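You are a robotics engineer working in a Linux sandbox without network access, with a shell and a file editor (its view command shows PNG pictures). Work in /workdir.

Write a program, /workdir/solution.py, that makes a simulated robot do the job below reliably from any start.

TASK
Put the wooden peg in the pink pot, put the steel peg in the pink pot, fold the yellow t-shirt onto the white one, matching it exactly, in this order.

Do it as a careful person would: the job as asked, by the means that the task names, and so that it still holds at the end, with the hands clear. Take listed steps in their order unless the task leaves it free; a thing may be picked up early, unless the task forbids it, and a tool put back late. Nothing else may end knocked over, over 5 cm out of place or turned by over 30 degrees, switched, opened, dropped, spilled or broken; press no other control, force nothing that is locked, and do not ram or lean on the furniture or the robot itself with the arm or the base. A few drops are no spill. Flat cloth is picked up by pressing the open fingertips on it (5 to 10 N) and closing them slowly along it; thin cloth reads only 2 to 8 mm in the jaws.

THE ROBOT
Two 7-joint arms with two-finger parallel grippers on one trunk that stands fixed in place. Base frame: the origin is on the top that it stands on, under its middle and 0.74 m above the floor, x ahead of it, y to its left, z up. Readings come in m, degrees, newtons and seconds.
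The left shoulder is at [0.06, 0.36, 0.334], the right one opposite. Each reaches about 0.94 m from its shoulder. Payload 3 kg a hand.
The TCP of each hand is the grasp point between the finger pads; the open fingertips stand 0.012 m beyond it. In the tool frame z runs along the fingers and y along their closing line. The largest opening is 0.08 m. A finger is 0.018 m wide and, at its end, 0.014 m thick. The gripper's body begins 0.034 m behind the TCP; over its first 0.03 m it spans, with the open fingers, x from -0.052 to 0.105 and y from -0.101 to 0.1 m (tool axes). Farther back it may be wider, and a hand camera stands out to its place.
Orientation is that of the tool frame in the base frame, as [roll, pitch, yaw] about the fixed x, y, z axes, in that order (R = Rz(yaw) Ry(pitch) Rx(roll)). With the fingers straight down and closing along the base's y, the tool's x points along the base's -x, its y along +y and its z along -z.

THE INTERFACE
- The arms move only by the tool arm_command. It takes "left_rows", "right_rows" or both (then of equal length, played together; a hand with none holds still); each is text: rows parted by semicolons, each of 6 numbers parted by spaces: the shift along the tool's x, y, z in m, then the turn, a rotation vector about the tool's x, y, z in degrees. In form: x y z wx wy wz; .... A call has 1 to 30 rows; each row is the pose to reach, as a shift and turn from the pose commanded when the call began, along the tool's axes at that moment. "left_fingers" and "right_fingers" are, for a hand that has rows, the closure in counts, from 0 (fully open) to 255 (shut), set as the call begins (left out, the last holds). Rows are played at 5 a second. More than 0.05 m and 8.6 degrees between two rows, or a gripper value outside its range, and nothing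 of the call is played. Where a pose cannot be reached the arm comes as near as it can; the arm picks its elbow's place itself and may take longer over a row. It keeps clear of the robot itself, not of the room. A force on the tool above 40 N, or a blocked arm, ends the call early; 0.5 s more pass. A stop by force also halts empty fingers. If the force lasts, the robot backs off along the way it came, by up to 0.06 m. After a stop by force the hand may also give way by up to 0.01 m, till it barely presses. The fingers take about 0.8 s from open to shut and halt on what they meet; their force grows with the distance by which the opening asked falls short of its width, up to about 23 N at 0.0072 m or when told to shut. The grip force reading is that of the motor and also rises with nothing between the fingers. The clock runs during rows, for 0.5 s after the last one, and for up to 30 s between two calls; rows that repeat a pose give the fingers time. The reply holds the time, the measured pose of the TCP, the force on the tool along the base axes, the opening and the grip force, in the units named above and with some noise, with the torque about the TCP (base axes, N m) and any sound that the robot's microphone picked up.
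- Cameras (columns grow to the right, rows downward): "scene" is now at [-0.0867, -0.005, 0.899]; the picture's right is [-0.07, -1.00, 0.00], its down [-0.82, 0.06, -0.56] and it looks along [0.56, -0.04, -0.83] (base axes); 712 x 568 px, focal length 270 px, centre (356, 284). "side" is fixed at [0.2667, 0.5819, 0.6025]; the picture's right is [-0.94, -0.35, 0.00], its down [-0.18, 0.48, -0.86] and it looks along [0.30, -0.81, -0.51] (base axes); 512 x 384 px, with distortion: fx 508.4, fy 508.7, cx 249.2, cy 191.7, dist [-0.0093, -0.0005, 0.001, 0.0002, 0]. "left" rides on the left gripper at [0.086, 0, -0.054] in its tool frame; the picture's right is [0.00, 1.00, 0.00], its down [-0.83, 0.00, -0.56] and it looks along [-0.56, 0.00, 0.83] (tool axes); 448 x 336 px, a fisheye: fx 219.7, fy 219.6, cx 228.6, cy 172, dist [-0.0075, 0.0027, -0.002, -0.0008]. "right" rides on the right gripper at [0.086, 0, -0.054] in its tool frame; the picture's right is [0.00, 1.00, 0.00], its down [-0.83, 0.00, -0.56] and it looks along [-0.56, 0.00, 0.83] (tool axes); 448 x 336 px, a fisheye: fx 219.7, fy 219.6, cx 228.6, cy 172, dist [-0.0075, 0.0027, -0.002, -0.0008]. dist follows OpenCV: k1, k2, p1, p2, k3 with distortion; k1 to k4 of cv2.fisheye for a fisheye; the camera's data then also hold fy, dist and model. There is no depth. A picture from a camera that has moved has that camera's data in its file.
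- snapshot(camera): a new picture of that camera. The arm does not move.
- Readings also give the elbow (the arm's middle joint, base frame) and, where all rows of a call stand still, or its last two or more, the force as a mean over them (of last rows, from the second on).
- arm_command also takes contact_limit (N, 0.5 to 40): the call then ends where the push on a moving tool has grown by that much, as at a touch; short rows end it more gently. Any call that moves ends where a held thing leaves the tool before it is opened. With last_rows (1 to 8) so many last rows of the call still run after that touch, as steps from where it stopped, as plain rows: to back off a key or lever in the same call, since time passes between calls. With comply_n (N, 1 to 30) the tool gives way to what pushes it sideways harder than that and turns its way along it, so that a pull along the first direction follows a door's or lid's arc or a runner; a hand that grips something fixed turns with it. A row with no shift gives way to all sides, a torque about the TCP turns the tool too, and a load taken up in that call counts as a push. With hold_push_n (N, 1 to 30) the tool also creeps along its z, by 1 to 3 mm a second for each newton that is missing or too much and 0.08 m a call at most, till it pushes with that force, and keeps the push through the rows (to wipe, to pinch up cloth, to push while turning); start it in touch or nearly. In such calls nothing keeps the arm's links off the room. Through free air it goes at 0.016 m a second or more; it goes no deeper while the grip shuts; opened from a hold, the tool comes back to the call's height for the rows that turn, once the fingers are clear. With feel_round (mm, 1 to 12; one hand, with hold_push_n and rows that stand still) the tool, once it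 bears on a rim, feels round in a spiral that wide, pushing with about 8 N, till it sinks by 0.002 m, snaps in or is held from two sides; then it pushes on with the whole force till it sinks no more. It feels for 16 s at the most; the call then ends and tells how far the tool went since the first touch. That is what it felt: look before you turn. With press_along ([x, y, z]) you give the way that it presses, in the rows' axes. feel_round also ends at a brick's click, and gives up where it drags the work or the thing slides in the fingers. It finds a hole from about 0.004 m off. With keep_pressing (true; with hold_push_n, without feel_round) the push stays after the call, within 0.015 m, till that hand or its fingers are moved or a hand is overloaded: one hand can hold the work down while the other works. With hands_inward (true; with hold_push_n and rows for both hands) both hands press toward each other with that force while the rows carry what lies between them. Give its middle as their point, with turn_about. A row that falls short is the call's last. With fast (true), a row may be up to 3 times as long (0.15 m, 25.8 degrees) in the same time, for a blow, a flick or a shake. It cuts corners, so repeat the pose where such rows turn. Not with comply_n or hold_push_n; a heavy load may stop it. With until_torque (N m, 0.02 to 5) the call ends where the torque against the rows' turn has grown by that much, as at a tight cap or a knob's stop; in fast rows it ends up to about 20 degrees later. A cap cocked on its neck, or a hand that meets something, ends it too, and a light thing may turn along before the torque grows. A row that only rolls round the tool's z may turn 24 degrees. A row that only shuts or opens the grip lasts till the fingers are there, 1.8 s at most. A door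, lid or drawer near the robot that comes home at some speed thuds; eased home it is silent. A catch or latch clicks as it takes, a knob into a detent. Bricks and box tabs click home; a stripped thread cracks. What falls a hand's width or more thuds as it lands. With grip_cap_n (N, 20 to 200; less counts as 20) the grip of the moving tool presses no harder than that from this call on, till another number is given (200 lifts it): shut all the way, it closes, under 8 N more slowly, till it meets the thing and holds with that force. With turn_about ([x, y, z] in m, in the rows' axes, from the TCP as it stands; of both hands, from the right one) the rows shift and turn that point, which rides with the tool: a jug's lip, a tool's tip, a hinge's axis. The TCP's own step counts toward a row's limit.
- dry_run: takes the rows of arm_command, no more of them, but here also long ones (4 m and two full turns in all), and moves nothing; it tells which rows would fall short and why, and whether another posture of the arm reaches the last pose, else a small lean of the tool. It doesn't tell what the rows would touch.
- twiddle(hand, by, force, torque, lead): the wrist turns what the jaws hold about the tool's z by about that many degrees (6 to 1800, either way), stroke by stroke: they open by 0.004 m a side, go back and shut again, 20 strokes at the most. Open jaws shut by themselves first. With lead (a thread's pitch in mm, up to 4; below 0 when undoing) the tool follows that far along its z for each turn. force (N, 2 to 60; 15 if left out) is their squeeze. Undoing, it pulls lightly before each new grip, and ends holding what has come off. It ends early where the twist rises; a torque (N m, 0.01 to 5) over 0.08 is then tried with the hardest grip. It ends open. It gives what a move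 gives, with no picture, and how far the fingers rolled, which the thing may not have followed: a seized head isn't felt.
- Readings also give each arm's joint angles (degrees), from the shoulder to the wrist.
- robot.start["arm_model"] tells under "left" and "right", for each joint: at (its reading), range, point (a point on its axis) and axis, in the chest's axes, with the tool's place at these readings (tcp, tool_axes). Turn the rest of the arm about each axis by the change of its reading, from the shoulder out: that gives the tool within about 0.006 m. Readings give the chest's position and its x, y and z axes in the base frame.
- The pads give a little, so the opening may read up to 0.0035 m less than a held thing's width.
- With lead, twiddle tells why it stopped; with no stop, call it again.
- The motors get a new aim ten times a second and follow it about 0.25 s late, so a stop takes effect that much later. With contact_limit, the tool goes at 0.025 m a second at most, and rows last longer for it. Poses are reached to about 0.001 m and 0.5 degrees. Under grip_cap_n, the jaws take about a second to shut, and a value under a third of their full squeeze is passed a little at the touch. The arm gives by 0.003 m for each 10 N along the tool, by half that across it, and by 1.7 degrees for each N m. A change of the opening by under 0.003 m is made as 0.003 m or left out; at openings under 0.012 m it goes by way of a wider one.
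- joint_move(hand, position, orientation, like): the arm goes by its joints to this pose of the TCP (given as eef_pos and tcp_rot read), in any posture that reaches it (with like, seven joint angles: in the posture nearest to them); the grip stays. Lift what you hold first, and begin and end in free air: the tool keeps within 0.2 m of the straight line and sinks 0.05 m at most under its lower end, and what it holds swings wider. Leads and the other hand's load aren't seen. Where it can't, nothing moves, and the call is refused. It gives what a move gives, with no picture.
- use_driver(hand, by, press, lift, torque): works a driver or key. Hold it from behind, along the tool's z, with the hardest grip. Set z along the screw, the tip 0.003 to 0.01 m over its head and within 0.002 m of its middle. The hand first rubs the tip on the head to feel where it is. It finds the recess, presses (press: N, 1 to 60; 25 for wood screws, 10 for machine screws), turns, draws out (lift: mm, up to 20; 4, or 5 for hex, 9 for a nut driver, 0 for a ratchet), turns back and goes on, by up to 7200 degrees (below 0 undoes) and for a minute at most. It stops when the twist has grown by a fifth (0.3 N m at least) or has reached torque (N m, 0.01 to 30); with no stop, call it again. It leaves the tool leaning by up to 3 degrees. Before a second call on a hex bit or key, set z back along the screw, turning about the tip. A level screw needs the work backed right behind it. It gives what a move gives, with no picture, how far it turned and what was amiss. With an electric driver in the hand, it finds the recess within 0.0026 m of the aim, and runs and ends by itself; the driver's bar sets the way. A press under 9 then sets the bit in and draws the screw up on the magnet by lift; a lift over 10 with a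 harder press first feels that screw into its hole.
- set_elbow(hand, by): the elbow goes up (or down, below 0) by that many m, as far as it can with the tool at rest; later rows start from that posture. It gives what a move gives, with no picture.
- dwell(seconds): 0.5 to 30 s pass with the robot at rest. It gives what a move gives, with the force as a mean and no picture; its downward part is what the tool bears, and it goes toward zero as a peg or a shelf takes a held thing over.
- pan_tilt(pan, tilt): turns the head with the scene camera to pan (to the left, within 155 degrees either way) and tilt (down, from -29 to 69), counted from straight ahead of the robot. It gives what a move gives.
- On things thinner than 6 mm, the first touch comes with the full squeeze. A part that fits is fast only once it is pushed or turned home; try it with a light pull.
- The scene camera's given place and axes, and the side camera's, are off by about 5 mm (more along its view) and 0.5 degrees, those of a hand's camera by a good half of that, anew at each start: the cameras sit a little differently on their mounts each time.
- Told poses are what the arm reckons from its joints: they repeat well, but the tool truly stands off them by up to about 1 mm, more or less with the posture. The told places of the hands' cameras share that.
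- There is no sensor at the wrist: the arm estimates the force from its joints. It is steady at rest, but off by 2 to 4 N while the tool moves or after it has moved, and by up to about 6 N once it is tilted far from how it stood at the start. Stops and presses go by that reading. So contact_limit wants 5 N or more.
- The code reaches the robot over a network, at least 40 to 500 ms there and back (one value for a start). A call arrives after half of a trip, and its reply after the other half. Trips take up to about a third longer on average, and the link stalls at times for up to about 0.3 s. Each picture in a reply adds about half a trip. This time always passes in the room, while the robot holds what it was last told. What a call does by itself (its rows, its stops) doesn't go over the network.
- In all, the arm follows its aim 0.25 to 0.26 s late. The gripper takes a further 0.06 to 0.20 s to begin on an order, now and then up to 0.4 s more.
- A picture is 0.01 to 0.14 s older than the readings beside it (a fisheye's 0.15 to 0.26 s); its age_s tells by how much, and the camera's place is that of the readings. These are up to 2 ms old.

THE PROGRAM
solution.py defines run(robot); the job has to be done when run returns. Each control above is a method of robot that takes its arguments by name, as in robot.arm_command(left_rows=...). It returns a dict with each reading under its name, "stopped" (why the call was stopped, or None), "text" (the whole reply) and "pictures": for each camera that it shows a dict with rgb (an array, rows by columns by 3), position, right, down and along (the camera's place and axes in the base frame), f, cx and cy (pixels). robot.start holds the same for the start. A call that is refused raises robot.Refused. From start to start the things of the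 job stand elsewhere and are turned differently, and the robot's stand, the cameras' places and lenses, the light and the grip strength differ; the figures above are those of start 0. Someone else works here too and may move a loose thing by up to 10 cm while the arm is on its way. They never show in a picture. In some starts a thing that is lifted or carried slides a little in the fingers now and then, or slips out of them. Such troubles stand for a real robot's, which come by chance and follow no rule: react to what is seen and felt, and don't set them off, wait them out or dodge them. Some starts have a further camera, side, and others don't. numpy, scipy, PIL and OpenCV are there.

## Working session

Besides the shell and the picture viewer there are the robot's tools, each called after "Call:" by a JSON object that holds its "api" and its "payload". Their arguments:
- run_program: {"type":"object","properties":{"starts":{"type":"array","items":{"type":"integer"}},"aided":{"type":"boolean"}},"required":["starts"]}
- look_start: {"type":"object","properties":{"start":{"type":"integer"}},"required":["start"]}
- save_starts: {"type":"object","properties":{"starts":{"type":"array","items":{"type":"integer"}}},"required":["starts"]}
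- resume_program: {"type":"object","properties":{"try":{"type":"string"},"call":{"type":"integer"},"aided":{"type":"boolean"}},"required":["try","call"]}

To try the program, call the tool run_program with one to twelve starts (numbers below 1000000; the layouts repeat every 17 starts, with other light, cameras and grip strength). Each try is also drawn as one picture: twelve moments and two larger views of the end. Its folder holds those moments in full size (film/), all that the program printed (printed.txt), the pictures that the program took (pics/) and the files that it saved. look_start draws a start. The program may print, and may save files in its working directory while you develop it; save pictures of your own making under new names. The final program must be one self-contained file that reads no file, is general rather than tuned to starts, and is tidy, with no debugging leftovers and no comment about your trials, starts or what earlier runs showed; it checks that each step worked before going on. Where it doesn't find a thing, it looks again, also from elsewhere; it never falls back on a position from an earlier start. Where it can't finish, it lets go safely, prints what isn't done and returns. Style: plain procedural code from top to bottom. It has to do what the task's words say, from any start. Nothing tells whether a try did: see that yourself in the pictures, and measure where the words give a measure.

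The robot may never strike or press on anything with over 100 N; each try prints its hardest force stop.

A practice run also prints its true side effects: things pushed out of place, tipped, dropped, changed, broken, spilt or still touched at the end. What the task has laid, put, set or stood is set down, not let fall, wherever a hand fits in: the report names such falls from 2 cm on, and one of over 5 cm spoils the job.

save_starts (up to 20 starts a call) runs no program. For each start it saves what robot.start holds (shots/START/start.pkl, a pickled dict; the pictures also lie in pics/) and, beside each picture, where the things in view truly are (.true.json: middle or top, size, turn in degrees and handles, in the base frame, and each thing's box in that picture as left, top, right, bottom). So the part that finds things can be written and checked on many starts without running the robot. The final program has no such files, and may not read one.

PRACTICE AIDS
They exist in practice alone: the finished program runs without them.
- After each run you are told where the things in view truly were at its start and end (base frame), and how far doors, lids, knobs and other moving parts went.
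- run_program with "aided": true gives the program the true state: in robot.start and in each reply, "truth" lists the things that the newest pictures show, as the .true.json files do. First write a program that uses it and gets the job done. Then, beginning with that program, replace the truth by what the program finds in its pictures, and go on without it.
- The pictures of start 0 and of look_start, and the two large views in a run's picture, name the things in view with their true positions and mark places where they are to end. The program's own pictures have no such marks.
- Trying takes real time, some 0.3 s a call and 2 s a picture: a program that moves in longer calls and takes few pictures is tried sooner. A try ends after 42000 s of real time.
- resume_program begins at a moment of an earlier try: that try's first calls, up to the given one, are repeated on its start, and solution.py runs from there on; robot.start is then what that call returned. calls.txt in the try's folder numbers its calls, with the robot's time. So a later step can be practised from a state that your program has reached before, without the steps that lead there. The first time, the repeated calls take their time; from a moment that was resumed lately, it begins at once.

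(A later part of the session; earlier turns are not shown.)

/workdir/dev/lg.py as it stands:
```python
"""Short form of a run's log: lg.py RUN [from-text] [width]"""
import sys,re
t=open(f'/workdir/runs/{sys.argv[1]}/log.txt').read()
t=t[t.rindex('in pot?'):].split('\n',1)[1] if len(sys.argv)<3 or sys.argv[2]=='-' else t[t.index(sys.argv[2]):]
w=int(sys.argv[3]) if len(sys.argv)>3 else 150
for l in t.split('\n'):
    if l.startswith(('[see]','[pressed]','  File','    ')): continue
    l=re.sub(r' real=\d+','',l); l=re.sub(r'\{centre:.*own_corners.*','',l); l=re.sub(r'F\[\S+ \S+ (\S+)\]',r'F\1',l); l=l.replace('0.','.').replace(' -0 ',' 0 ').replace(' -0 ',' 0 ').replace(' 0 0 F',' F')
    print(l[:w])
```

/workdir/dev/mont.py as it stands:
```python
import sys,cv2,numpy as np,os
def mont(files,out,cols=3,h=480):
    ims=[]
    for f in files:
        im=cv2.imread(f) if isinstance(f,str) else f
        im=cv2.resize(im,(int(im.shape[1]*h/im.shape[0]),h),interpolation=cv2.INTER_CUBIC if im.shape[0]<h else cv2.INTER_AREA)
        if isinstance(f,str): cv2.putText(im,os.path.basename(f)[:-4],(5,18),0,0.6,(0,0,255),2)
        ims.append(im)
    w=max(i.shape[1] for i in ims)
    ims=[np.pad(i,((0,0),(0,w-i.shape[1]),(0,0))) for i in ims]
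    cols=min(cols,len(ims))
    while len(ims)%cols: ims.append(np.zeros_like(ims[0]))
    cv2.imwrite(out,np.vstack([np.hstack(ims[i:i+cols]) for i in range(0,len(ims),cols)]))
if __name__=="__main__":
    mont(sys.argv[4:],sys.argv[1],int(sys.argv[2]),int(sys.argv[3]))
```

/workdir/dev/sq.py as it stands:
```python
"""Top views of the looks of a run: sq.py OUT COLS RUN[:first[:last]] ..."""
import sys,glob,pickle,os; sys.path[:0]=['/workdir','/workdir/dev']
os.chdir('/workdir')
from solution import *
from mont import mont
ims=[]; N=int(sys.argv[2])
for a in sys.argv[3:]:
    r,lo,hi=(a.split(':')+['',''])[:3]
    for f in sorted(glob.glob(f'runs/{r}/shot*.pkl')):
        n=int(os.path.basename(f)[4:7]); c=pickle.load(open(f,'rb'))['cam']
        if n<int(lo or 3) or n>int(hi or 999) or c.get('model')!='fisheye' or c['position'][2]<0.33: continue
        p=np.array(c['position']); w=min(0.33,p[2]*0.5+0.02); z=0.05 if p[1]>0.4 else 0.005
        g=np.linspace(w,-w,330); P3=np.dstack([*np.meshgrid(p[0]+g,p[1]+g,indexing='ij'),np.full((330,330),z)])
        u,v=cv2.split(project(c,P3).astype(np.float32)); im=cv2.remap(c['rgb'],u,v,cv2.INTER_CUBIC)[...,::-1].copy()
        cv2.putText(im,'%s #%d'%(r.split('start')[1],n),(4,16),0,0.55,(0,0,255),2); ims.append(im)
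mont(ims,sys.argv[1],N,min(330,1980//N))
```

```bash
cd /workdir; cat dev/e7.py
```

```text
import os


def teal(cam):
    h, s, v = cv2.split(cv2.cvtColor(cam["rgb"].astype(np.float32) / 255, cv2.COLOR_RGB2HSV))
    return (h > 150) & (h < 215) & (s > 0.2)


def spread(shirt, P):
    hull = cv2.convexHull(shirt["points"].astype(np.float32))[:, 0].astype(float)
    d = np.linalg.norm(hull[:, None] - hull[None], axis=2)
    i, j = np.unravel_index(d.argmax(), d.shape)
    pts = assign(hull[i], hull[j])
    across = heading(pts["left"] - pts["right"])
    u = unit(across)
    pinch({h: (pts[h] - SIDE[h] * P["inset"] * u, across - 90, across - 180 * (h == "left")) for h in HANDS}, 0.05, 0.025, high=0.16, scoop=False)
    at = lambda x, z, half: pair(np.array([x, 0.14]), 90, half, z)
    half = 0.226 - P["inset"]
    carry([raised({h: SIDE[h] * 0.02 * u for h in HANDS}, 0.08), at(0.36, 0.41, half), at(0.3, 0.38, half), at(0.64, 0.035, half)])
    release({h: np.array([0.02, 0]) for h in HANDS}, 0.05)


def take_hem(hem):
    pts = dict(zip(HANDS, hem["corners"]))
    across = wrap(heading(pts["left"] - pts["right"]) - 90) + 90
    u, n = unit(across), unit(hem["angle"])
    if not pinch({h: (pts[h] - SIDE[h] * 0.014 * u, hem["angle"], across - 180 * (h == "left")) for h in HANDS}):
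        raise RuntimeError("hem")
    return np.linalg.norm(pts["left"] - pts["right"]) / 2 - 0.014, n


def lay_flat(P):
    look(np.array([0.55, 0.55]), 0.4, 0)
    S["pile"] = truth("folded white")
    spread(look_shirt(np.array([0.52, 0.17]), "heap"), P)
    hem = find_hem(look_shirt(np.array([0.5, 0.14]), "open"))
    a, home = P["a"], np.array(P["home"])
    for attempt in range(2):
        half, n = take_hem(hem)
        way = lambda s, z, tilt=0: pair(home + unit(a) * s, a + 90, half, z, a, tilt)
        carry([raised({h: n * 0.08 for h in HANDS}, 0.2), way(0.25, 0.48), way(0.42, 0.48, 10)])
        cam = snap("scene")
        px = project(cam, [*(home + unit(a) * 0.42), 0.48 - 0.3]).astype(int)
        count = teal(cam)[px[1] - 14:px[1] + 14, px[0] - 18:px[0] + 18].sum()
        say("print pixels", count, px)
        if count > 12 or attempt:
            break
        side = lambda y, z: pair(np.array([0.47, y]), 0, half, z)
        carry([pair(np.array([0.5, 0.15]), 60, half, 0.48), side(0.28, 0.46), side(0.3, 0.33), side(0.06, 0.07), side(0.0, 0.024)])
        release({h: np.array([0, -0.02]) for h in HANDS})
        hem = find_hem(look_shirt(np.array([0.47, 0.18]), "aside"))
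    carry([way(0.42, 0.44, 10), way(0.24, 0.25), way(0.07, 0.07), way(0, 0.025)])
    release({h: -unit(a) * 0.02 for h in HANDS})
    return look_shirt(home + unit(a) * 0.2, "flat")


def fold_sides(shirt, P):
    origin, a, length = body_frame(shirt, find_hem(shirt))
    say("frame", origin, a, length)
    centre = origin + unit(a) * 0.21
    for side in (1, -1):
        st = local(shirt["points"], origin, a)
        k = (side + 1) // 2
        low = np.array([span(st, 0, side * 0.13)[0] + 0.016, span(st, 1, 0.025)[k]])
        tip = np.array([length - P["tip"], span(st, 1, length - P["tip"], 0.004)[k]])
        edge = assign(placed(low, origin, a), placed(tip, origin, a))
        goal = {}
        for h in HANDS:
            s, t = local(edge[h], origin, a)
            goal[h] = placed([s, 2 * side * (P["crease"] if s > 0.2 else 0.089) - t], origin, a)
        say("tip", tip)
        fold_over(edge, goal, a - 90 * side, bite=0.022, width=0.038, opening=P["opening"], wipe=P["wipe"])
        shirt = look_shirt(centre, "side", 0.5)
    return shirt, origin, a


def fold_half(shirt, origin, a, P):
    st = local(shirt["points"], origin, a)
    mid = np.mean([span(st, 1, s).mean() for s in (0.02, 0.04, 0.06)])
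    top = np.mean([span(st, 1, s).mean() for s in (0.3, 0.33, 0.36)])
    neck_s = span(st, 0, top, 0.07)[1]
    edge = {h: placed([span(st, 0, mid + SIDE[h] * 0.068)[0], mid + SIDE[h] * 0.068], origin, a) for h in HANDS}
    goal = {h: placed([neck_s - P["short"], top + SIDE[h] * 0.068], origin, a) for h in HANDS}
    fold_over(edge, goal, a, width=0.04, bite=0.024, thick=0.002, end_z=0.032)
    return look_shirt(origin + unit(a) * 0.32, "packet", 0.42, 0.015)


def take_fold(shirt, a, P):
    c, a, L, W = box_of(shirt["points"], a, 15)
    st = local(shirt["points"], c, a)
    pts = {h: placed([span(st, 0, SIDE[h] * 0.068)[0], SIDE[h] * 0.068], c, a) for h in HANDS}
    say("packet", c, a, L, W)
    if not pinch({h: (pts[h], a, a - 90 * SIDE[h]) for h in HANDS}, P["fw"], P["fbite"], thick=0.004, study=True):
        raise RuntimeError("fold")
    return c, a, L


def slide_pile(centre, angle, goal, side, tilt):
    """The left hand's open fingers push the pile from one of its long sides."""
    yaw = angle + 90 * side
    at = lambda c, gap, z: {"left": [*placed([0, side * (0.0945 + gap)], c, angle), z, yaw, *lean(yaw, angle - 90 * side, tilt)]}
    travel({"left": at(centre, 0.045, 0.16)["left"]}, {"left": 0.08})
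    carry([at(centre, 0.04, 0.022)])
    carry([at(centre, 0.013, 0.022), at(goal, 0.013, 0.022)], speed=0.07)
    snap("left"); snap("side")
    carry([at(goal, 0.04, 0.03), at(goal, 0.06, 0.16)])


def run(robot):
    begin(robot)
    key = int(os.getcwd().split("start")[-1])
    P = dict(a=28, home=(0.268, -0.005), inset=0.022, tip=0.09, crease=0.093, opening=0.04, wipe=0.02, short=0.03, fw=0.045, fbite=0.025, touch=-0.125, bulge=0.02)
    P.update({8: {}, 25: dict(tip=0.065, fbite=0.02, fw=0.04, bulge=0.04, inset=0.018), 4: dict(tip=0.115, touch=-0.15, opening=0.05, wipe=0.01),
              14: dict(tip=0.065, short=0.045, fbite=0.032, fw=0.055, inset=0.026), 2: dict(tip=0.09, touch=-0.11, bulge=0.0), 5: dict(tip=0.115, short=0.02, wipe=0.03)}[key])
    say(key, P)
    shirt, origin, a = fold_sides(lay_flat(P), P)
    shirt = fold_half(shirt, origin, a, P)
    c, a, L = take_fold(shirt, a, P)
    rest = np.array([0.285, 0.0])
    carry([raised({h: -unit(a) * 0.02 for h in HANDS}, 0.016), pair(rest, 100, 0.068, 0.03), pair(rest, 100, 0.068, 0.024)], speed=0.15)
    release({h: -unit(10) * 0.02 for h in HANDS}, 0.045)
    travel({"right": [*PARK["right"], S["aim"]["right"][3], 0, 0]})
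    home, pa = np.array(S["pile"]["centre"][:2]), S["pile"]["yaw"] - 90
    slide_pile(home, pa, np.array([0.53, 0.26]), 1, 20)
    look(np.array([0.53, 0.26]), 0.4)
    w = truth("folded white")
    say(w, truth("folded blue"))
    pc, pa = np.array(w["centre"][:2]), w["yaw"] - 90
    shirt = look_shirt(rest + unit(10) * 0.1, "back", 0.42, 0.015)
    c, a, L = take_fold(shirt, 10, P)
    on = lambda s, z: pair(pc + unit(pa) * s, pa + 90, 0.068, 0.054 + z)
    h = L - 0.015
    carry([raised({k: unit(a) * 0.03 for k in HANDS}, 0.1), raised({k: unit(a) * 0.11 for k in HANDS}, 0.21), raised({k: unit(a) * 0.13 for k in HANDS}, 0.27), on(P["touch"] - 0.02, h + 0.04)], speed=0.15)
    snap("scene"); snap("side")
    end = L / 2 - 0.02
    carry([on(P["touch"], h), on((P["touch"] + end) / 2 + P["bulge"] * 0.7, h / 2 + P["bulge"] * 0.7), on(end - 0.015, 0.035), on(end, 0.016)], speed=0.12)
    snap("side")
    release({k: unit(pa) * 0.02 for k in HANDS}, 0.05)
    look_shirt(pc, "on pile", 0.36, 0.06)
    snap("side")
    w = truth("folded white") or w
    say(w)
    slide_pile(np.array(w["centre"][:2]), w["yaw"] - 90, home, -1, 38)
    look_shirt(home, "end", 0.36, 0.06)
    say(S["pile"], truth("folded white"))
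```

```bash
cd /workdir; python3 dev/sq.py v/m.png 6 015_start137 015_start127; python3 dev/lg.py 015_start137; python3 dev/lg.py 015_start127
```

```text
#12see: area .0286 print .0000 
   hem score .692 length .122 [.505 .130] 55 None
   place [.650 .160] -5 cost .0029
[shut] t=73.5 | l .466 .251 .016 -60 F11.2 w.0052 | r .565 .081 .016 120 F7.1 w.0030
[carried] t=8.0 | l .668 .364 .035 -95 F-1.0 w.0048 | r .633 -.043 .035 85 F-1.4 w.0030
#13see: area .0862 print .0000 
   hem score .983 length .268 [.419 .209] -9 spread
   place [.260 -.070] 39 cost .0075
[shut] t=94.0 | l .451 .336 .015 -97 F7.8 w.0019 | r .417 .064 .015 83 F5.1 w.0019
[carried] t=98.8 | l .498 .303 .479 -51 0 10 F-.5 w.0019 | r .675 .085 .480 129 -1 -30 F.4 w.0019
#14   print pixels 0
   place [.460 -.040] 95 cost .0030
[carried] t=11.1 | l .601 -.027 .024 -175 F-.5 w.0019 | r .319 -.052 .024 5 F-.8 w.0019
#15see: area .1018 print .0000 
   hem score .996 length .328 [.462 -.053] 96 aside
   place [.260 -.070] 39 cost .0075
[shut] t=129.2 | l .322 -.050 .015 5 F9.3 w.0019 | r .604 -.025 .015 185 F8.2 w.0022
[carried] t=133.9 | l .498 .303 .480 -51 0 10 F-.6 w.0019 | r .675 .084 .480 129 -1 -30 F-.7 w.0022
[carried] t=137.6 | l .171 .040 .024 -51 -2 1 F2.0 w.0019 | r .348 -.180 .025 129 0 1 F.7 w.0022
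#16see: area .1273 print .0000 
   hem score .992 length .421 [.252 -.084] 44 flat
   side 1 [.025 .156] [.356 .142]
[shut] t=152.6 | l .420 .252 .016 -136 F7.0 w.0033 | r .174 .033 .014 44 F9.3 w.0019
[carried] t=155.0 | l .461 .211 .024 -136 F1.2 w.0033 | r .245 -.040 .024 44 F.4 w.0019
#17see: area .1041 print .0000 
   side 1 [.013 .089] [.341 .131]
[shut] t=171.3 | l .417 .234 .015 -136 F8.4 w.0026 | r .479 -.323 .300 44 F1.4 w.0799
[carried] t=173.7 | l .442 .209 .024 -136 F.4 w.0022 | r .479 -.323 .300 44 F1.5 w.0799
#18see: area .0971 print .0000 
   side 1 [.020 .091] [.356 .085]
   side -1 [-.0022 .140] [.356 .118]
[shut] t=184.8 | l .402 .002 .419 -90 -21 0 F-.9 w.0795 | r .337 -.172 .014 44 F6.7 w.0022
[carried] t=188.0 | l .402 .002 .419 -90 -21 0 F-.7 w.0795 | r .287 -.123 .025 44 -5 0 F-1.6 w.0022
#19see: area .0927 print .0000 
   side -1 [-.008 .107] [.273 .205]
[shut] t=202.0 | l .579 -.029 .017 -135 F9.4 w.0030 | r .478 -.323 .300 45 F1.8 w.0799
[carried] t=204.4 | l .448 .105 .024 -136 F-.2 w.0030 | r .478 -.323 .300 45 F1.8 w.0799
#20see: area .0801 print .0000 
   side -1 [-.011 .114] [.356 .099]
   resync left [.082 .010 .126 -20 -9 -.100] None [left hand out of reach, approached as far as the arm can: row 7 (row 7: the arm would meet the othe
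   resync right [.085 -.048 .069 -37 -.000 -.100] None [left hand out of reach, approached as far as the arm can: row 7 (row 7: the arm would meet the
   resync left [.0020 .000 .055 .062 -.100 -.000] stopped in row 4 (left hand): the arm was blocked (arm near the other arm); the commanded pose is no
   resync right [.000 -.000 .055 -.038 .400 .200] stopped in row 4 (left hand): the arm was blocked (arm near the other arm); the commanded pose is no
[shut] t=222.1 | l .229 -.033 .067 -46 F-.7 w.0000 | r .307 -.144 .068 134 F1.3 w.0000
   resync left [.0030 .0020 .034 .062 -.100 -.000] stopped in row 9 (left hand): the arm was blocked (arm near the other arm); the commanded pose is n
   resync right [.0020 .0020 .034 -.138 .500 .200] stopped in row 9 (left hand): the arm was blocked (arm near the other arm); the commanded pose is n
[shut] t=228.3 | l .238 -.024 .046 -46 F-1.7 w.0000 | r .317 -.136 .046 134 F.6 w.0000
   resync left [.009 .008 .040 -.038 -.000 -.000] None [left hand out of reach, approached as far as the arm can: row 3 (row 3: the arm would meet the
   resync right [.005 .005 .033 .062 .400 .200] None [left hand out of reach, approached as far as the arm can: row 3 (row 3: the arm would meet the o
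[shut] t=234.7 | l .250 -.012 .052 -46 F.0 w.0000 | r .327 -.126 .045 134 F-.3 w.0000
#21see: area .0754 print .0000 
   packet [.403 .052] 46 [.411 .191] fill .961 False
[shut] t=252.7 | l .236 -.025 .017 -46 F1.5 w.0022 | r .314 -.139 .015 134 F7.7 w.0030
[carried] t=256.4 | l .470 .224 .032 -46 F1.0 w.0022 | r .565 .127 .033 134 F.2 w.0030
#22see: area .0422 print .0000 
   packet [.469 .121] 46 [.219 .207] fill .931 True
#23   pile {middle:[.540 .556] angle:-5} {centre:[.540 .560 .031] yaw:86 tilt:0} {centre:[.542 .561 .010] yaw:83 tilt:0}
   stack [.008 [.507 .288] -7]
   place [.310 -.060] 41 cost .0013
   resync left [.028 .021 .017 -4 -1.900 .300] None [left hand out of reach, approached as far as the arm can: row 12 (row 12: the arm would meet the 
   resync right [.010 -.025 .012 -.238 -.500 -.000] None [left hand out of reach, approached as far as the arm can: row 12 (row 12: the arm would meet
[shut] t=277.6 | l .365 .109 .021 -44 F9.3 w.0070 | r .460 .012 .021 137 F1.4 w.0063
[carried] t=279.6 | l .273 -.001 .025 -48 F2.0 w.0070 | r .364 -.103 .025 132 F3.3 w.0059
   resync left [.000 .0010 -.022 .062 -.000 -.300] None [left hand out of reach, approached as far as the arm can: row 9 (row 9: the arm would meet th
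[pushed] t=299.9 | l .521 .394 .018 83 -15 0 F.5 w.0799 | r .479 -.325 .299 132 F-.3 w.0451
#24   pile {middle:[.508 .283] angle:-8} {centre:[.507 .295 .031] yaw:85 tilt:0} {centre:[.508 .296 .010] yaw:84 tilt:0}
#25see: area .0443 print .0000 
   packet [.387 .015] 47 [.224 .214] fill .923 True
   resync left [.038 -.016 .069 -16 -7 .000] None [left hand out of reach, approached as far as the arm can: row 5 (row 5: the arm would meet the othe
   resync right [.046 -.050 .047 -1.738 .200 .200] None [left hand out of reach, approached as far as the arm can: row 5 (row 5: the arm would meet th
   resync right [.011 -.010 .011 -.438 -.100 -.200] None [right hand out of reach, approached as far as the arm can: row 2 (row 2: the arm would meet 
[shut] t=322.6 | l .286 .005 .020 -43 F1.0 w.0063 | r .375 -.099 .021 137 F1.8 w.0052
[carried] t=327.6 | l .368 .371 .305 -98 1 -10 F-1.5 w.0059 | r .348 .236 .305 82 F-.2 w.0044
[carried] t=331.4 | l .608 .336 .071 -98 F3.2 w.0059 | r .587 .203 .072 82 3 -2 F.9 w.0044
#26see: area .0447 print .0020 
   packet [.504 .287] 173 [.229 .205] fill .951 True
   misfit [-.0020 .017 .008 .009]
#27[pushed] t=351.6 | l .531 .449 .019 -96 -32 0 F-.8 w.0799 | r .479 -.324 .299 82 F.0 w.0795
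#28see: area .0449 print .0020 
   packet [.543 .556] 172 [.230 .206] fill .950 True
   back {middle:[.547 .551] angle:-9} {middle:[.540 .556] angle:-5} {centre:[.545 .560 .031] yaw:84 tilt:0} {centre:[.546 .562 .010] yaw:83 tilt:0}
[end] t=356.9 | l .480 .321 .301 -90 F-.8 w.0799 | r .479 -.324 .299 82 F.2 w.0795

#12see: area .0288 print .0000 
   hem score .693 length .123 [.539 .197] -131 None
   place [.640 .150] -10 cost .0029
[shut] t=85.7 | l .476 .255 .016 -60 F5.4 w.0042 | r .577 .082 .016 120 F7.2 w.0049
[carried] t=92.0 | l .676 .351 .035 -100 F-.3 w.0042 | r .605 -.050 .036 80 F-1.2 w.0046
#13see: area .0816 print .0000 
   hem score .979 length .252 [.425 .157] -5 spread
   place [.290 -.050] 18 cost .0094
[shut] t=109.4 | l .474 .306 .015 -102 F8.5 w.0024 | r .415 .033 .015 78 F8.0 w.0021
[carried] t=113.7 | l .646 .214 .480 -72 0 10 F-1.4 w.0024 | r .733 -.055 .481 108 1 -24 F-.9 w.0021
#14   print pixels 137
[carried] t=118.4 | l .247 .084 .025 -72 -3 -1 F-.3 w.0024 | r .333 -.185 .025 108 -1 5 F-.4 w.0018
#15see: area .1422 print .0000 
   hem score 1.000 length .428 [.273 -.055] 18 flat
   side 1 [.017 .159] [.363 .186]
[shut] t=133.8 | l .566 .218 .015 -162 F7.6 w.0021 | r .244 .086 .015 19 F9.0 w.0024
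[carried] t=136.6 | l .611 .079 .024 -162 F.5 w.0021 | r .278 -.019 .024 18 F-.9 w.0024
#16see: area .1108 print .0000 
   side 1 [.008 .093] [.363 .091]
   side -1 [.009 .151] [.363 .175]
[shut] t=158.0 | l .325 -.181 .015 18 F5.4 w.0024 | r .668 -.091 .014 198 F6.1 w.0021
[carried] t=16.7 | l .294 -.092 .025 18 F-.6 w.0024 | r .628 .028 .025 198 F.3 w.0021
#17see: area .0812 print .0000 
   side -1 [.007 .095] [.363 .093]
[shut] t=177.1 | l .263 .009 .017 -72 F8.9 w.0032 | r .306 -.117 .016 108 F8.0 w.0032
[carried] t=182.3 | l .615 .127 .033 -72 F.0 w.0032 | r .658 -.002 .032 108 F-.3 w.0032
#18see: area .0397 print .0000 
   packet [.569 .040] 19 [.217 .185] fill .991 True
#19   pile {middle:[.554 .526] angle:6} {centre:[.552 .528 .031] yaw:96 tilt:0} {centre:[.552 .521 .010] yaw:93 tilt:0}
   stack [.009 [.565 .206] 2.000]
   place [.360 -.060] 9 cost .0015
[shut] t=204.7 | l .472 .076 .021 -71 F11.6 w.0070 | r .512 -.051 .019 109 F8.4 w.0073
[carried] t=207.1 | l .361 .009 .024 -81 F1.0 w.0066 | r .383 -.125 .024 100 F.8 w.0070
[pushed] t=229.7 | l .562 .313 .018 92 -15 0 F-.4 w.0798 | r .478 -.324 .300 99 F-.6 w.0451
#20   pile {middle:[.573 .212] angle:4} {centre:[.571 .214 .031] yaw:94 tilt:0} {centre:[.571 .208 .010] yaw:93 tilt:0}
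#21see: area .0400 print .0000 
   packet [.467 -.036] 12 [.219 .184] fill .993 True
[shut] t=249.8 | l .372 .010 .020 -78 F9.6 w.0070 | r .398 -.120 .020 102 F8.8 w.0066
   resync right [.006 -.015 -.000 1.000 .300 -.200] None [right hand out of reach, approached as far as the arm can: row 21 (row 21: joint 1 at its en
[carried] t=255.0 | l .416 .267 .298 -86 F-1.2 w.0070 | r .433 .118 .298 95 F-.4 w.0066
   resync left [-.230 -.019 .208 .100 .200 -.000] None [right hand out of reach, approached as far as the arm can: row 1 (row 1: joint 1 at its end (1
   resync right [-.233 -.032 .227 .600 -5 7] None [right hand out of reach, approached as far as the arm can: row 1 (row 1: joint 1 at its end (1 is a
[carried] t=257.1 | l .426 .267 .278 -86 F.7 w.0070 | r .433 .118 .297 95 F-1.2 w.0066
   resync left [-.000 -.0010 .167 .000 .400 .000] None [right hand out of reach, approached as far as the arm can: row 2 (row 2: joint 1 at its end (1
   resync right [.0020 -.000 .204 -.300 .300 -.200] None [right hand out of reach, approached as far as the arm can: row 2 (row 2: joint 1 at its end 
#22see: area .0281 print .0000 
   packet [.427 .120] 169 [.163 .202] fill .855 False
   misfit [-.164 -.074 .120 .088]
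#23   resync left [.000 .0040 -.0020 .100 -.200 .300] None [left joints allow a turn about the tool's z of: [19.0, -13.0]]
[pushed] t=285.5 | l .565 .419 .020 -84 -32 0 F3.8 w.0798 | r .479 -.327 .300 94 F.0 w.0801
#24   not found from [0 0] 0 0
#25see: area .0342 print .0000 
   packet [.430 .163] 180 [.157 .266] fill .820 False
   back {middle:[.576 .255] angle:15} {middle:[.554 .526] angle:6} None None
[pushed] t=308.1 | l .565 .419 .018 -84 -32 0 F-.5 w.0798 | r .479 -.327 .300 94 F-.4 w.0801
#26   not found from [0 0] 0 0
#27see: area .0342 print .0000 
   packet [.430 .163] 180 [.157 .266] fill .819 False
   back {middle:[.576 .255] angle:15} {middle:[.554 .526] angle:6} None None
[pushed] t=331.5 | l .564 .419 .018 -84 -32 0 F.2 w.0798 | r .479 -.327 .300 94 F-.4 w.0801
#28   not found from [0 0] 0 0
#29see: area .0341 print .0000 
   packet [.429 .165] 175 [.153 .272] fill .817 False
   back {middle:[.575 .256] angle:10} {middle:[.554 .526] angle:6} None None
TROUBLE the shirt does not lie squarely on the pile Traceback (most recent call last):
RuntimeError: the shirt does not lie squarely on the pile

[end] t=343.2 | l .478 .322 .300 0 F-.6 w.0798 | r .479 -.327 .300 94 F-1.0 w.0801
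```

View /workdir/v/m.png

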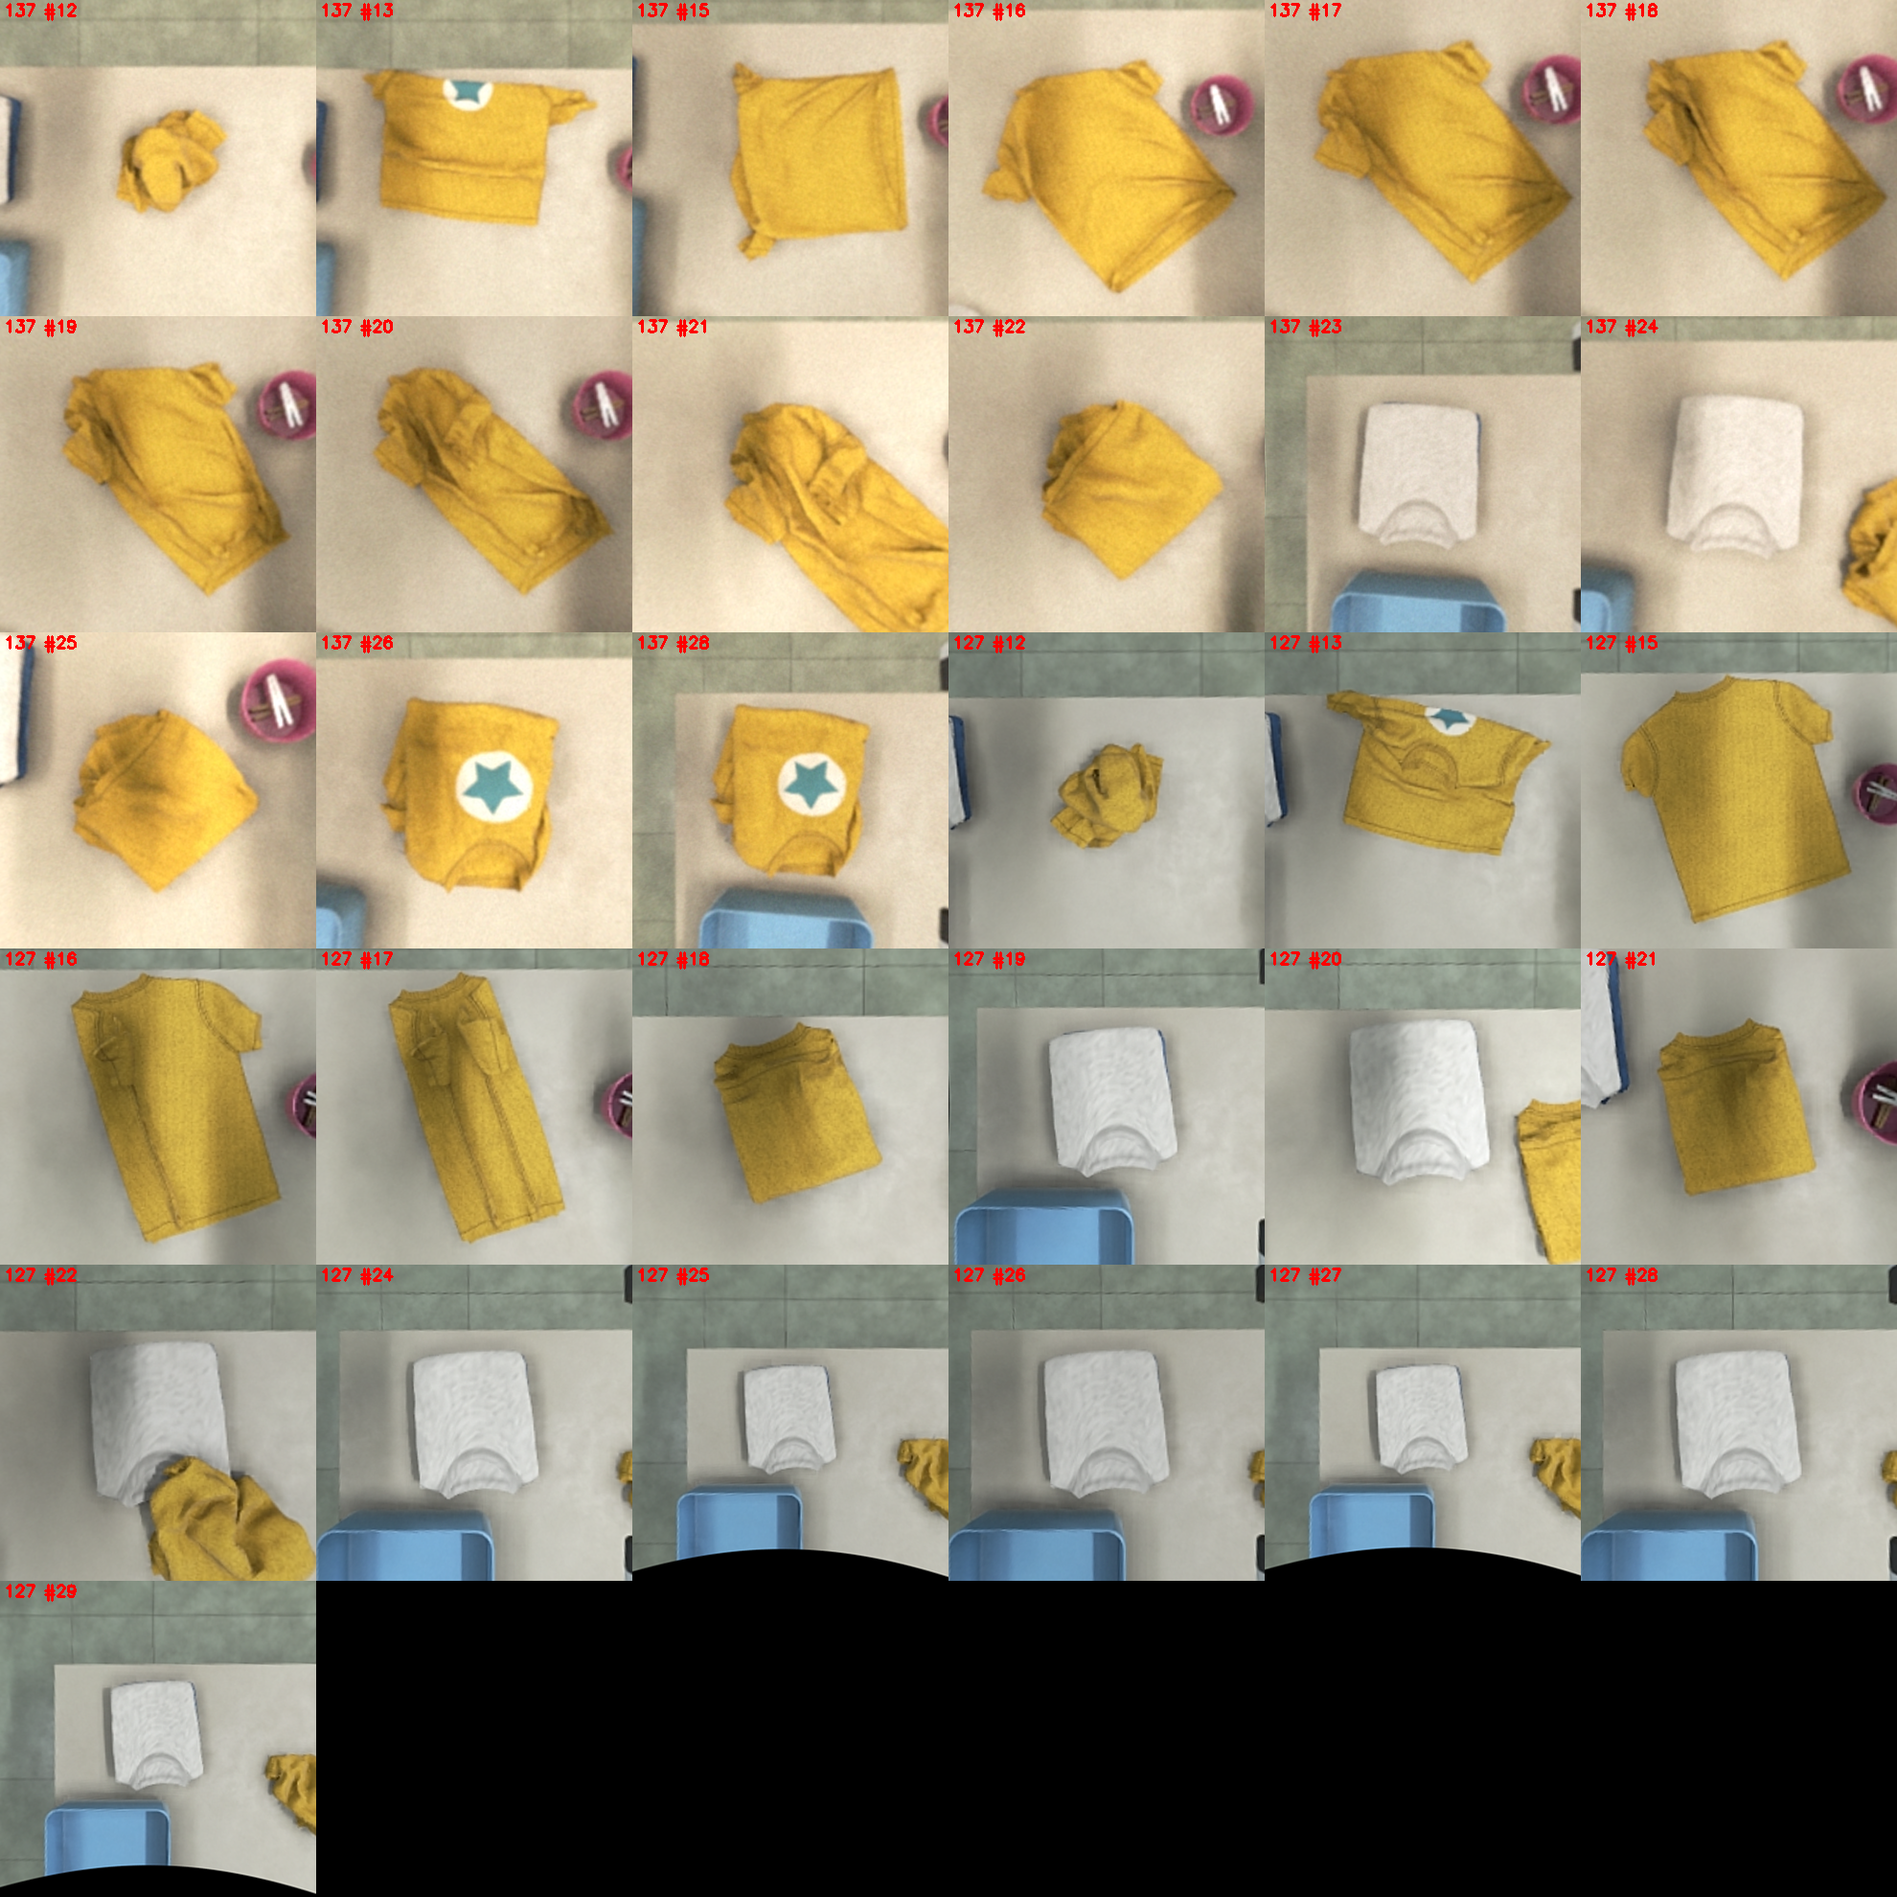

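```bash
cd /workdir; python3 dev/sq.py v/m.png 8 015_start136 015_start134; python3 dev/lg.py 015_start136 - 130 | grep -v "resync" | head -90; cat runs/015_start127/calls.txt | sed -n 1,3p | cut -c1-300; grep -n "joint 1" runs/015_start127/log.txt | cut -c1-400
```

```text
#12see: area .0288 print .0000 
   hem score .692 length .123 [.495 .042] 49 None
   place [.650 .070] -5 cost .0033
[shut] t=79.8 | l .461 .159 .015 -60 F8.0 w.0043 | r .562 -.012 .016 120 F9.1 w.0040
[carried] t=85.6 | l .666 .274 .034 -95 0 -1 F-.3 w.0040 | r .631 -.133 .035 85 F.6 w.0036
#13see: area .0850 print .0000 
   hem score .985 length .270 [.404 .113] -9 spread
   place [.270 -.050] 27 cost .0097
[shut] t=99.1 | l .426 .243 .015 -93 F4.9 w.0017 | r .411 -.037 .015 87 F5.9 w.0017
[carried] t=103.0 | l .580 .266 .480 -63 0 10 F-1.1 w.0017 | r .708 .015 .480 117 1 -27 F-.6 w.0017
#14   print pixels 0
   place [.450 -.040] 95 cost .0030
[carried] t=113.3 | l .590 -.027 .024 -175 F.2 w.0017 | r .308 -.052 .024 5 F1.4 w.0017
#15see: area .1136 print .0000 
   hem score .990 length .357 [.459 -.044] 107 aside
   place [.270 -.050] 27 cost .0097
[shut] t=131.5 | l .301 -.045 .014 6 F7.9 w.0023 | r .577 -.016 .015 186 F8.3 w.0017
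[carried] t=136.1 | l .580 .266 .480 -63 0 10 F.5 w.0023 | r .708 .014 .481 117 1 -27 F-.2 w.0017
[carried] t=14.9 | l .206 .076 .025 -63 -7 0 F-2.1 w.0020 | r .334 -.175 .025 117 0 4 F-.2 w.0017
#16see: area .1372 print .0000 
   hem score .997 length .402 [.255 -.062] 33 flat
   side 1 [.025 .156] [.337 .226]
[shut] t=16.5 | l .423 .296 .015 -147 F8.7 w.0017 | r .201 .067 .015 33 F2.4 w.0017
[carried] t=163.3 | l .547 .107 .024 -147 F.5 w.0017 | r .257 -.018 .025 33 F1.2 w.0017
#17see: area .1104 print .0000 
   side 1 [.016 .097] [.337 .098]
   side -1 [.0036 .147] [.337 .222]
#18see: area .1104 print .0000 
   side -1 [.0030 .146] [.311 .243]
#19see: area .1103 print .0000 
   side -1 [.0031 .147] [.312 .244]
#20see: area .1102 print .0000 
   hem score .924 length .391 [.605 .076] -162 None
   place [.270 -.050] 27 cost .0097
[shut] t=197.1 | l .552 .209 .017 -74 F9.0 w.0026 | r .636 -.084 .015 106 F6.2 w.0033
[carried] t=201.0 | l .579 .267 .479 -63 0 10 F.9 w.0026 | r .709 .014 .480 117 1 -27 F.7 w.0033
#21   print pixels 0
   place [.450 -.040] 95 cost .0030
[carried] t=209.7 | l .591 -.028 .024 -175 F.0 w.0023 | r .309 -.051 .024 5 F.8 w.0033
#22see: area .1103 print .0000 
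   hem score .930 length .337 [.429 .276] -87 aside
   place [.270 -.050] 27 cost .0097
[shut] t=229.6 | l .537 .255 .015 -181 F7.2 w.0026 | r .259 .260 .015 0 F5.4 w.0023
[carried] t=235.3 | l .580 .266 .480 -63 0 10 F-.2 w.0026 | r .710 .012 .479 117 1 -27 F-1.3 w.0020
[carried] t=239.1 | l .205 .075 .025 -63 -7 0 F-.3 w.0026 | r .335 -.176 .023 117 0 4 F-.7 w.0020
#23see: area .1231 print .0000 
   hem score .926 length .381 [.244 -.034] 34 flat
   place [.270 -.050] 27 cost .0097
[shut] t=256.4 | l .198 .080 .015 -60 F3.5 w.0023 | r .342 -.165 .016 120 0 -1 F2.3 w.0023
[carried] t=261.7 | l .581 .266 .479 -63 0 10 F.2 w.0023 | r .708 .013 .477 117 1 -27 F.8 w.0023
#24   print pixels 57
[carried] t=266.4 | l .205 .075 .025 -63 -7 0 F-1.2 w.0023 | r .334 -.176 .022 117 0 4 F1.4 w.0023
#25see: area .1271 print .0000 
   hem score .940 length .390 [.247 -.039] 30 flat
   place [.270 -.050] 27 cost .0097
[shut] t=28.9 | l .207 .070 .015 -62 F2.9 w.0030 | r .338 -.177 .016 117 F3.6 w.0023
[carried] t=286.0 | l .582 .266 .479 -63 0 10 F.3 w.0030 | r .709 .014 .477 117 1 -27 F-.5 w.0023
#26   print pixels 67
[carried] t=289.9 | l .205 .075 .024 -63 -7 0 F-.1 w.0030 | r .333 -.176 .022 117 0 4 F-.6 w.0023
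#27see: area .1286 print .0000 
   hem score .956 length .409 [.241 -.056] 34 flat
   side 1 [.015 .141] [.344 .174]
[shut] t=304.0 | l .441 .265 .015 -146 F5.6 w.0023 | r .186 .056 .015 34 F9.3 w.0000
[shut] t=31.1 | l .441 .265 .015 -146 F3.5 w.0023 | r .191 .047 .016 34 F6.7 w.0000
[shut] t=316.4 | l .441 .265 .015 -146 F6.5 w.0023 | r .196 .040 .016 34 F7.0 w.0017
[carried] t=319.0 | l .509 .162 .023 -146 F-.2 w.0023 | r .214 .011 .022 34 F-.1 w.0017
#28see: area .1057 print .0000 
   side 1 [.013 .089] [.271 .120]
   side -1 [.016 .162] [.344 .186]
[shut] t=331.4 | l .623 -.006 .014 -146 F6.9 w.0030 | r .335 -.167 .015 34 F12.5 w.0026
[carried] t=333.9 | l .539 .118 .023 -146 F.4 w.0030 | r .270 -.072 .022 34 F2.3 w.0026
#29see: area .0729 print .0000 
   side -1 [.028 .081] [.344 .087]
[shut] t=351.3 | l .214 .012 .016 -56 F7.5 w.0023 | r .302 -.090 .019 124 F8.5 w.0017
[carried] t=356.8 | l .502 .203 .032 -56 F.7 w.0023 | r .576 .090 .031 124 F1.3 w.0017
#30see: area .0399 print .0000 
   packet [.478 .110] 32 [.217 .187] fill .982 True
#31   pile {middle:[.565 .452] angle:.000} {centre:[.566 .453 .031] yaw:89 tilt:0} {centre:[.558 .450 .010] yaw:90 tilt:0}
   stack [.007 [.565 .212] .000]
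   place [.260 -.050] 32 cost .0021
[shut] t=377.0 | l .372 .122 .022 -58 F11.8 w.0053 | r .447 .012 .020 122 F1.4 w.0053
[carried] t=379.2 | l .235 .013 .024 -58 F5.4 w.0050 | r .305 -.102 .025 122 F3.2 w.0053
[pushed] t=398.7 | l .566 .319 .018 90 -15 0 F-.9 w.0799 | r .479 -.322 .300 122 F.0 w.0452
#32   not found from [0 0] 0 0
#33   pile {middle:[.567 .210] angle:2.000} None None
#34see: area .0406 print .0000 
   packet [.356 .005] 30 [.219 .188] fill .986 True
[shut] t=42.1 | l .237 .014 .021 -60 1 1 F12.2 w.0053 | r .310 -.099 .020 120 F1.5 w.0033
[carried] t=424.5 | l .399 .266 .296 -88 F.4 w.0050 | r .408 .132 .297 92 F-.8 w.0033
[carried] t=428.6 | l .654 .279 .070 -89 F2.7 w.0050 | r .658 .145 .070 92 4 -5 F1.9 w.0033
1 1.9 s arm_command
2 2.4 s snapshot
3 3.1 s snapshot
64:   resync right [0.006 -0.015 -0.000 1.000 0.300 -0.200] None [right hand out of reach, approached as far as the arm can: row 21 (row 21: joint 1 at its end (1 is at the shoulder); short by 0.02 m and 1.0 degrees)]
66:   resync left [-0.230 -0.019 0.208 0.100 0.200 -0.000] None [right hand out of reach, approached as far as the arm can: row 1 (row 1: joint 1 at its end (1 is at the shoulder); short by 0.021 m and 0.0 degrees)]
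67:   resync right [-0.233 -0.032 0.227 0.600 -5 7] None [right hand out of reach, approached as far as the arm can: row 1 (row 1: joint 1 at its end (1 is at the shoulder); short by 0.021 m and 0.0 degrees)]
69:   resync left [-0.000 -0.0010 0.167 0.000 0.400 0.000] None [right hand out of reach, approached as far as the arm can: row 2 (row 2: joint 1 at its end (1 is at the shoulder); short by 0.024 m and 0.0 degrees)]
70:   resync right [0.0020 -0.000 0.204 -0.300 0.300 -0.200] None [right hand out of reach, approached as far as the arm can: row 2 (row 2: joint 1 at its end (1 is at the shoulder); short by 0.024 m and 0.0 degrees)]
```

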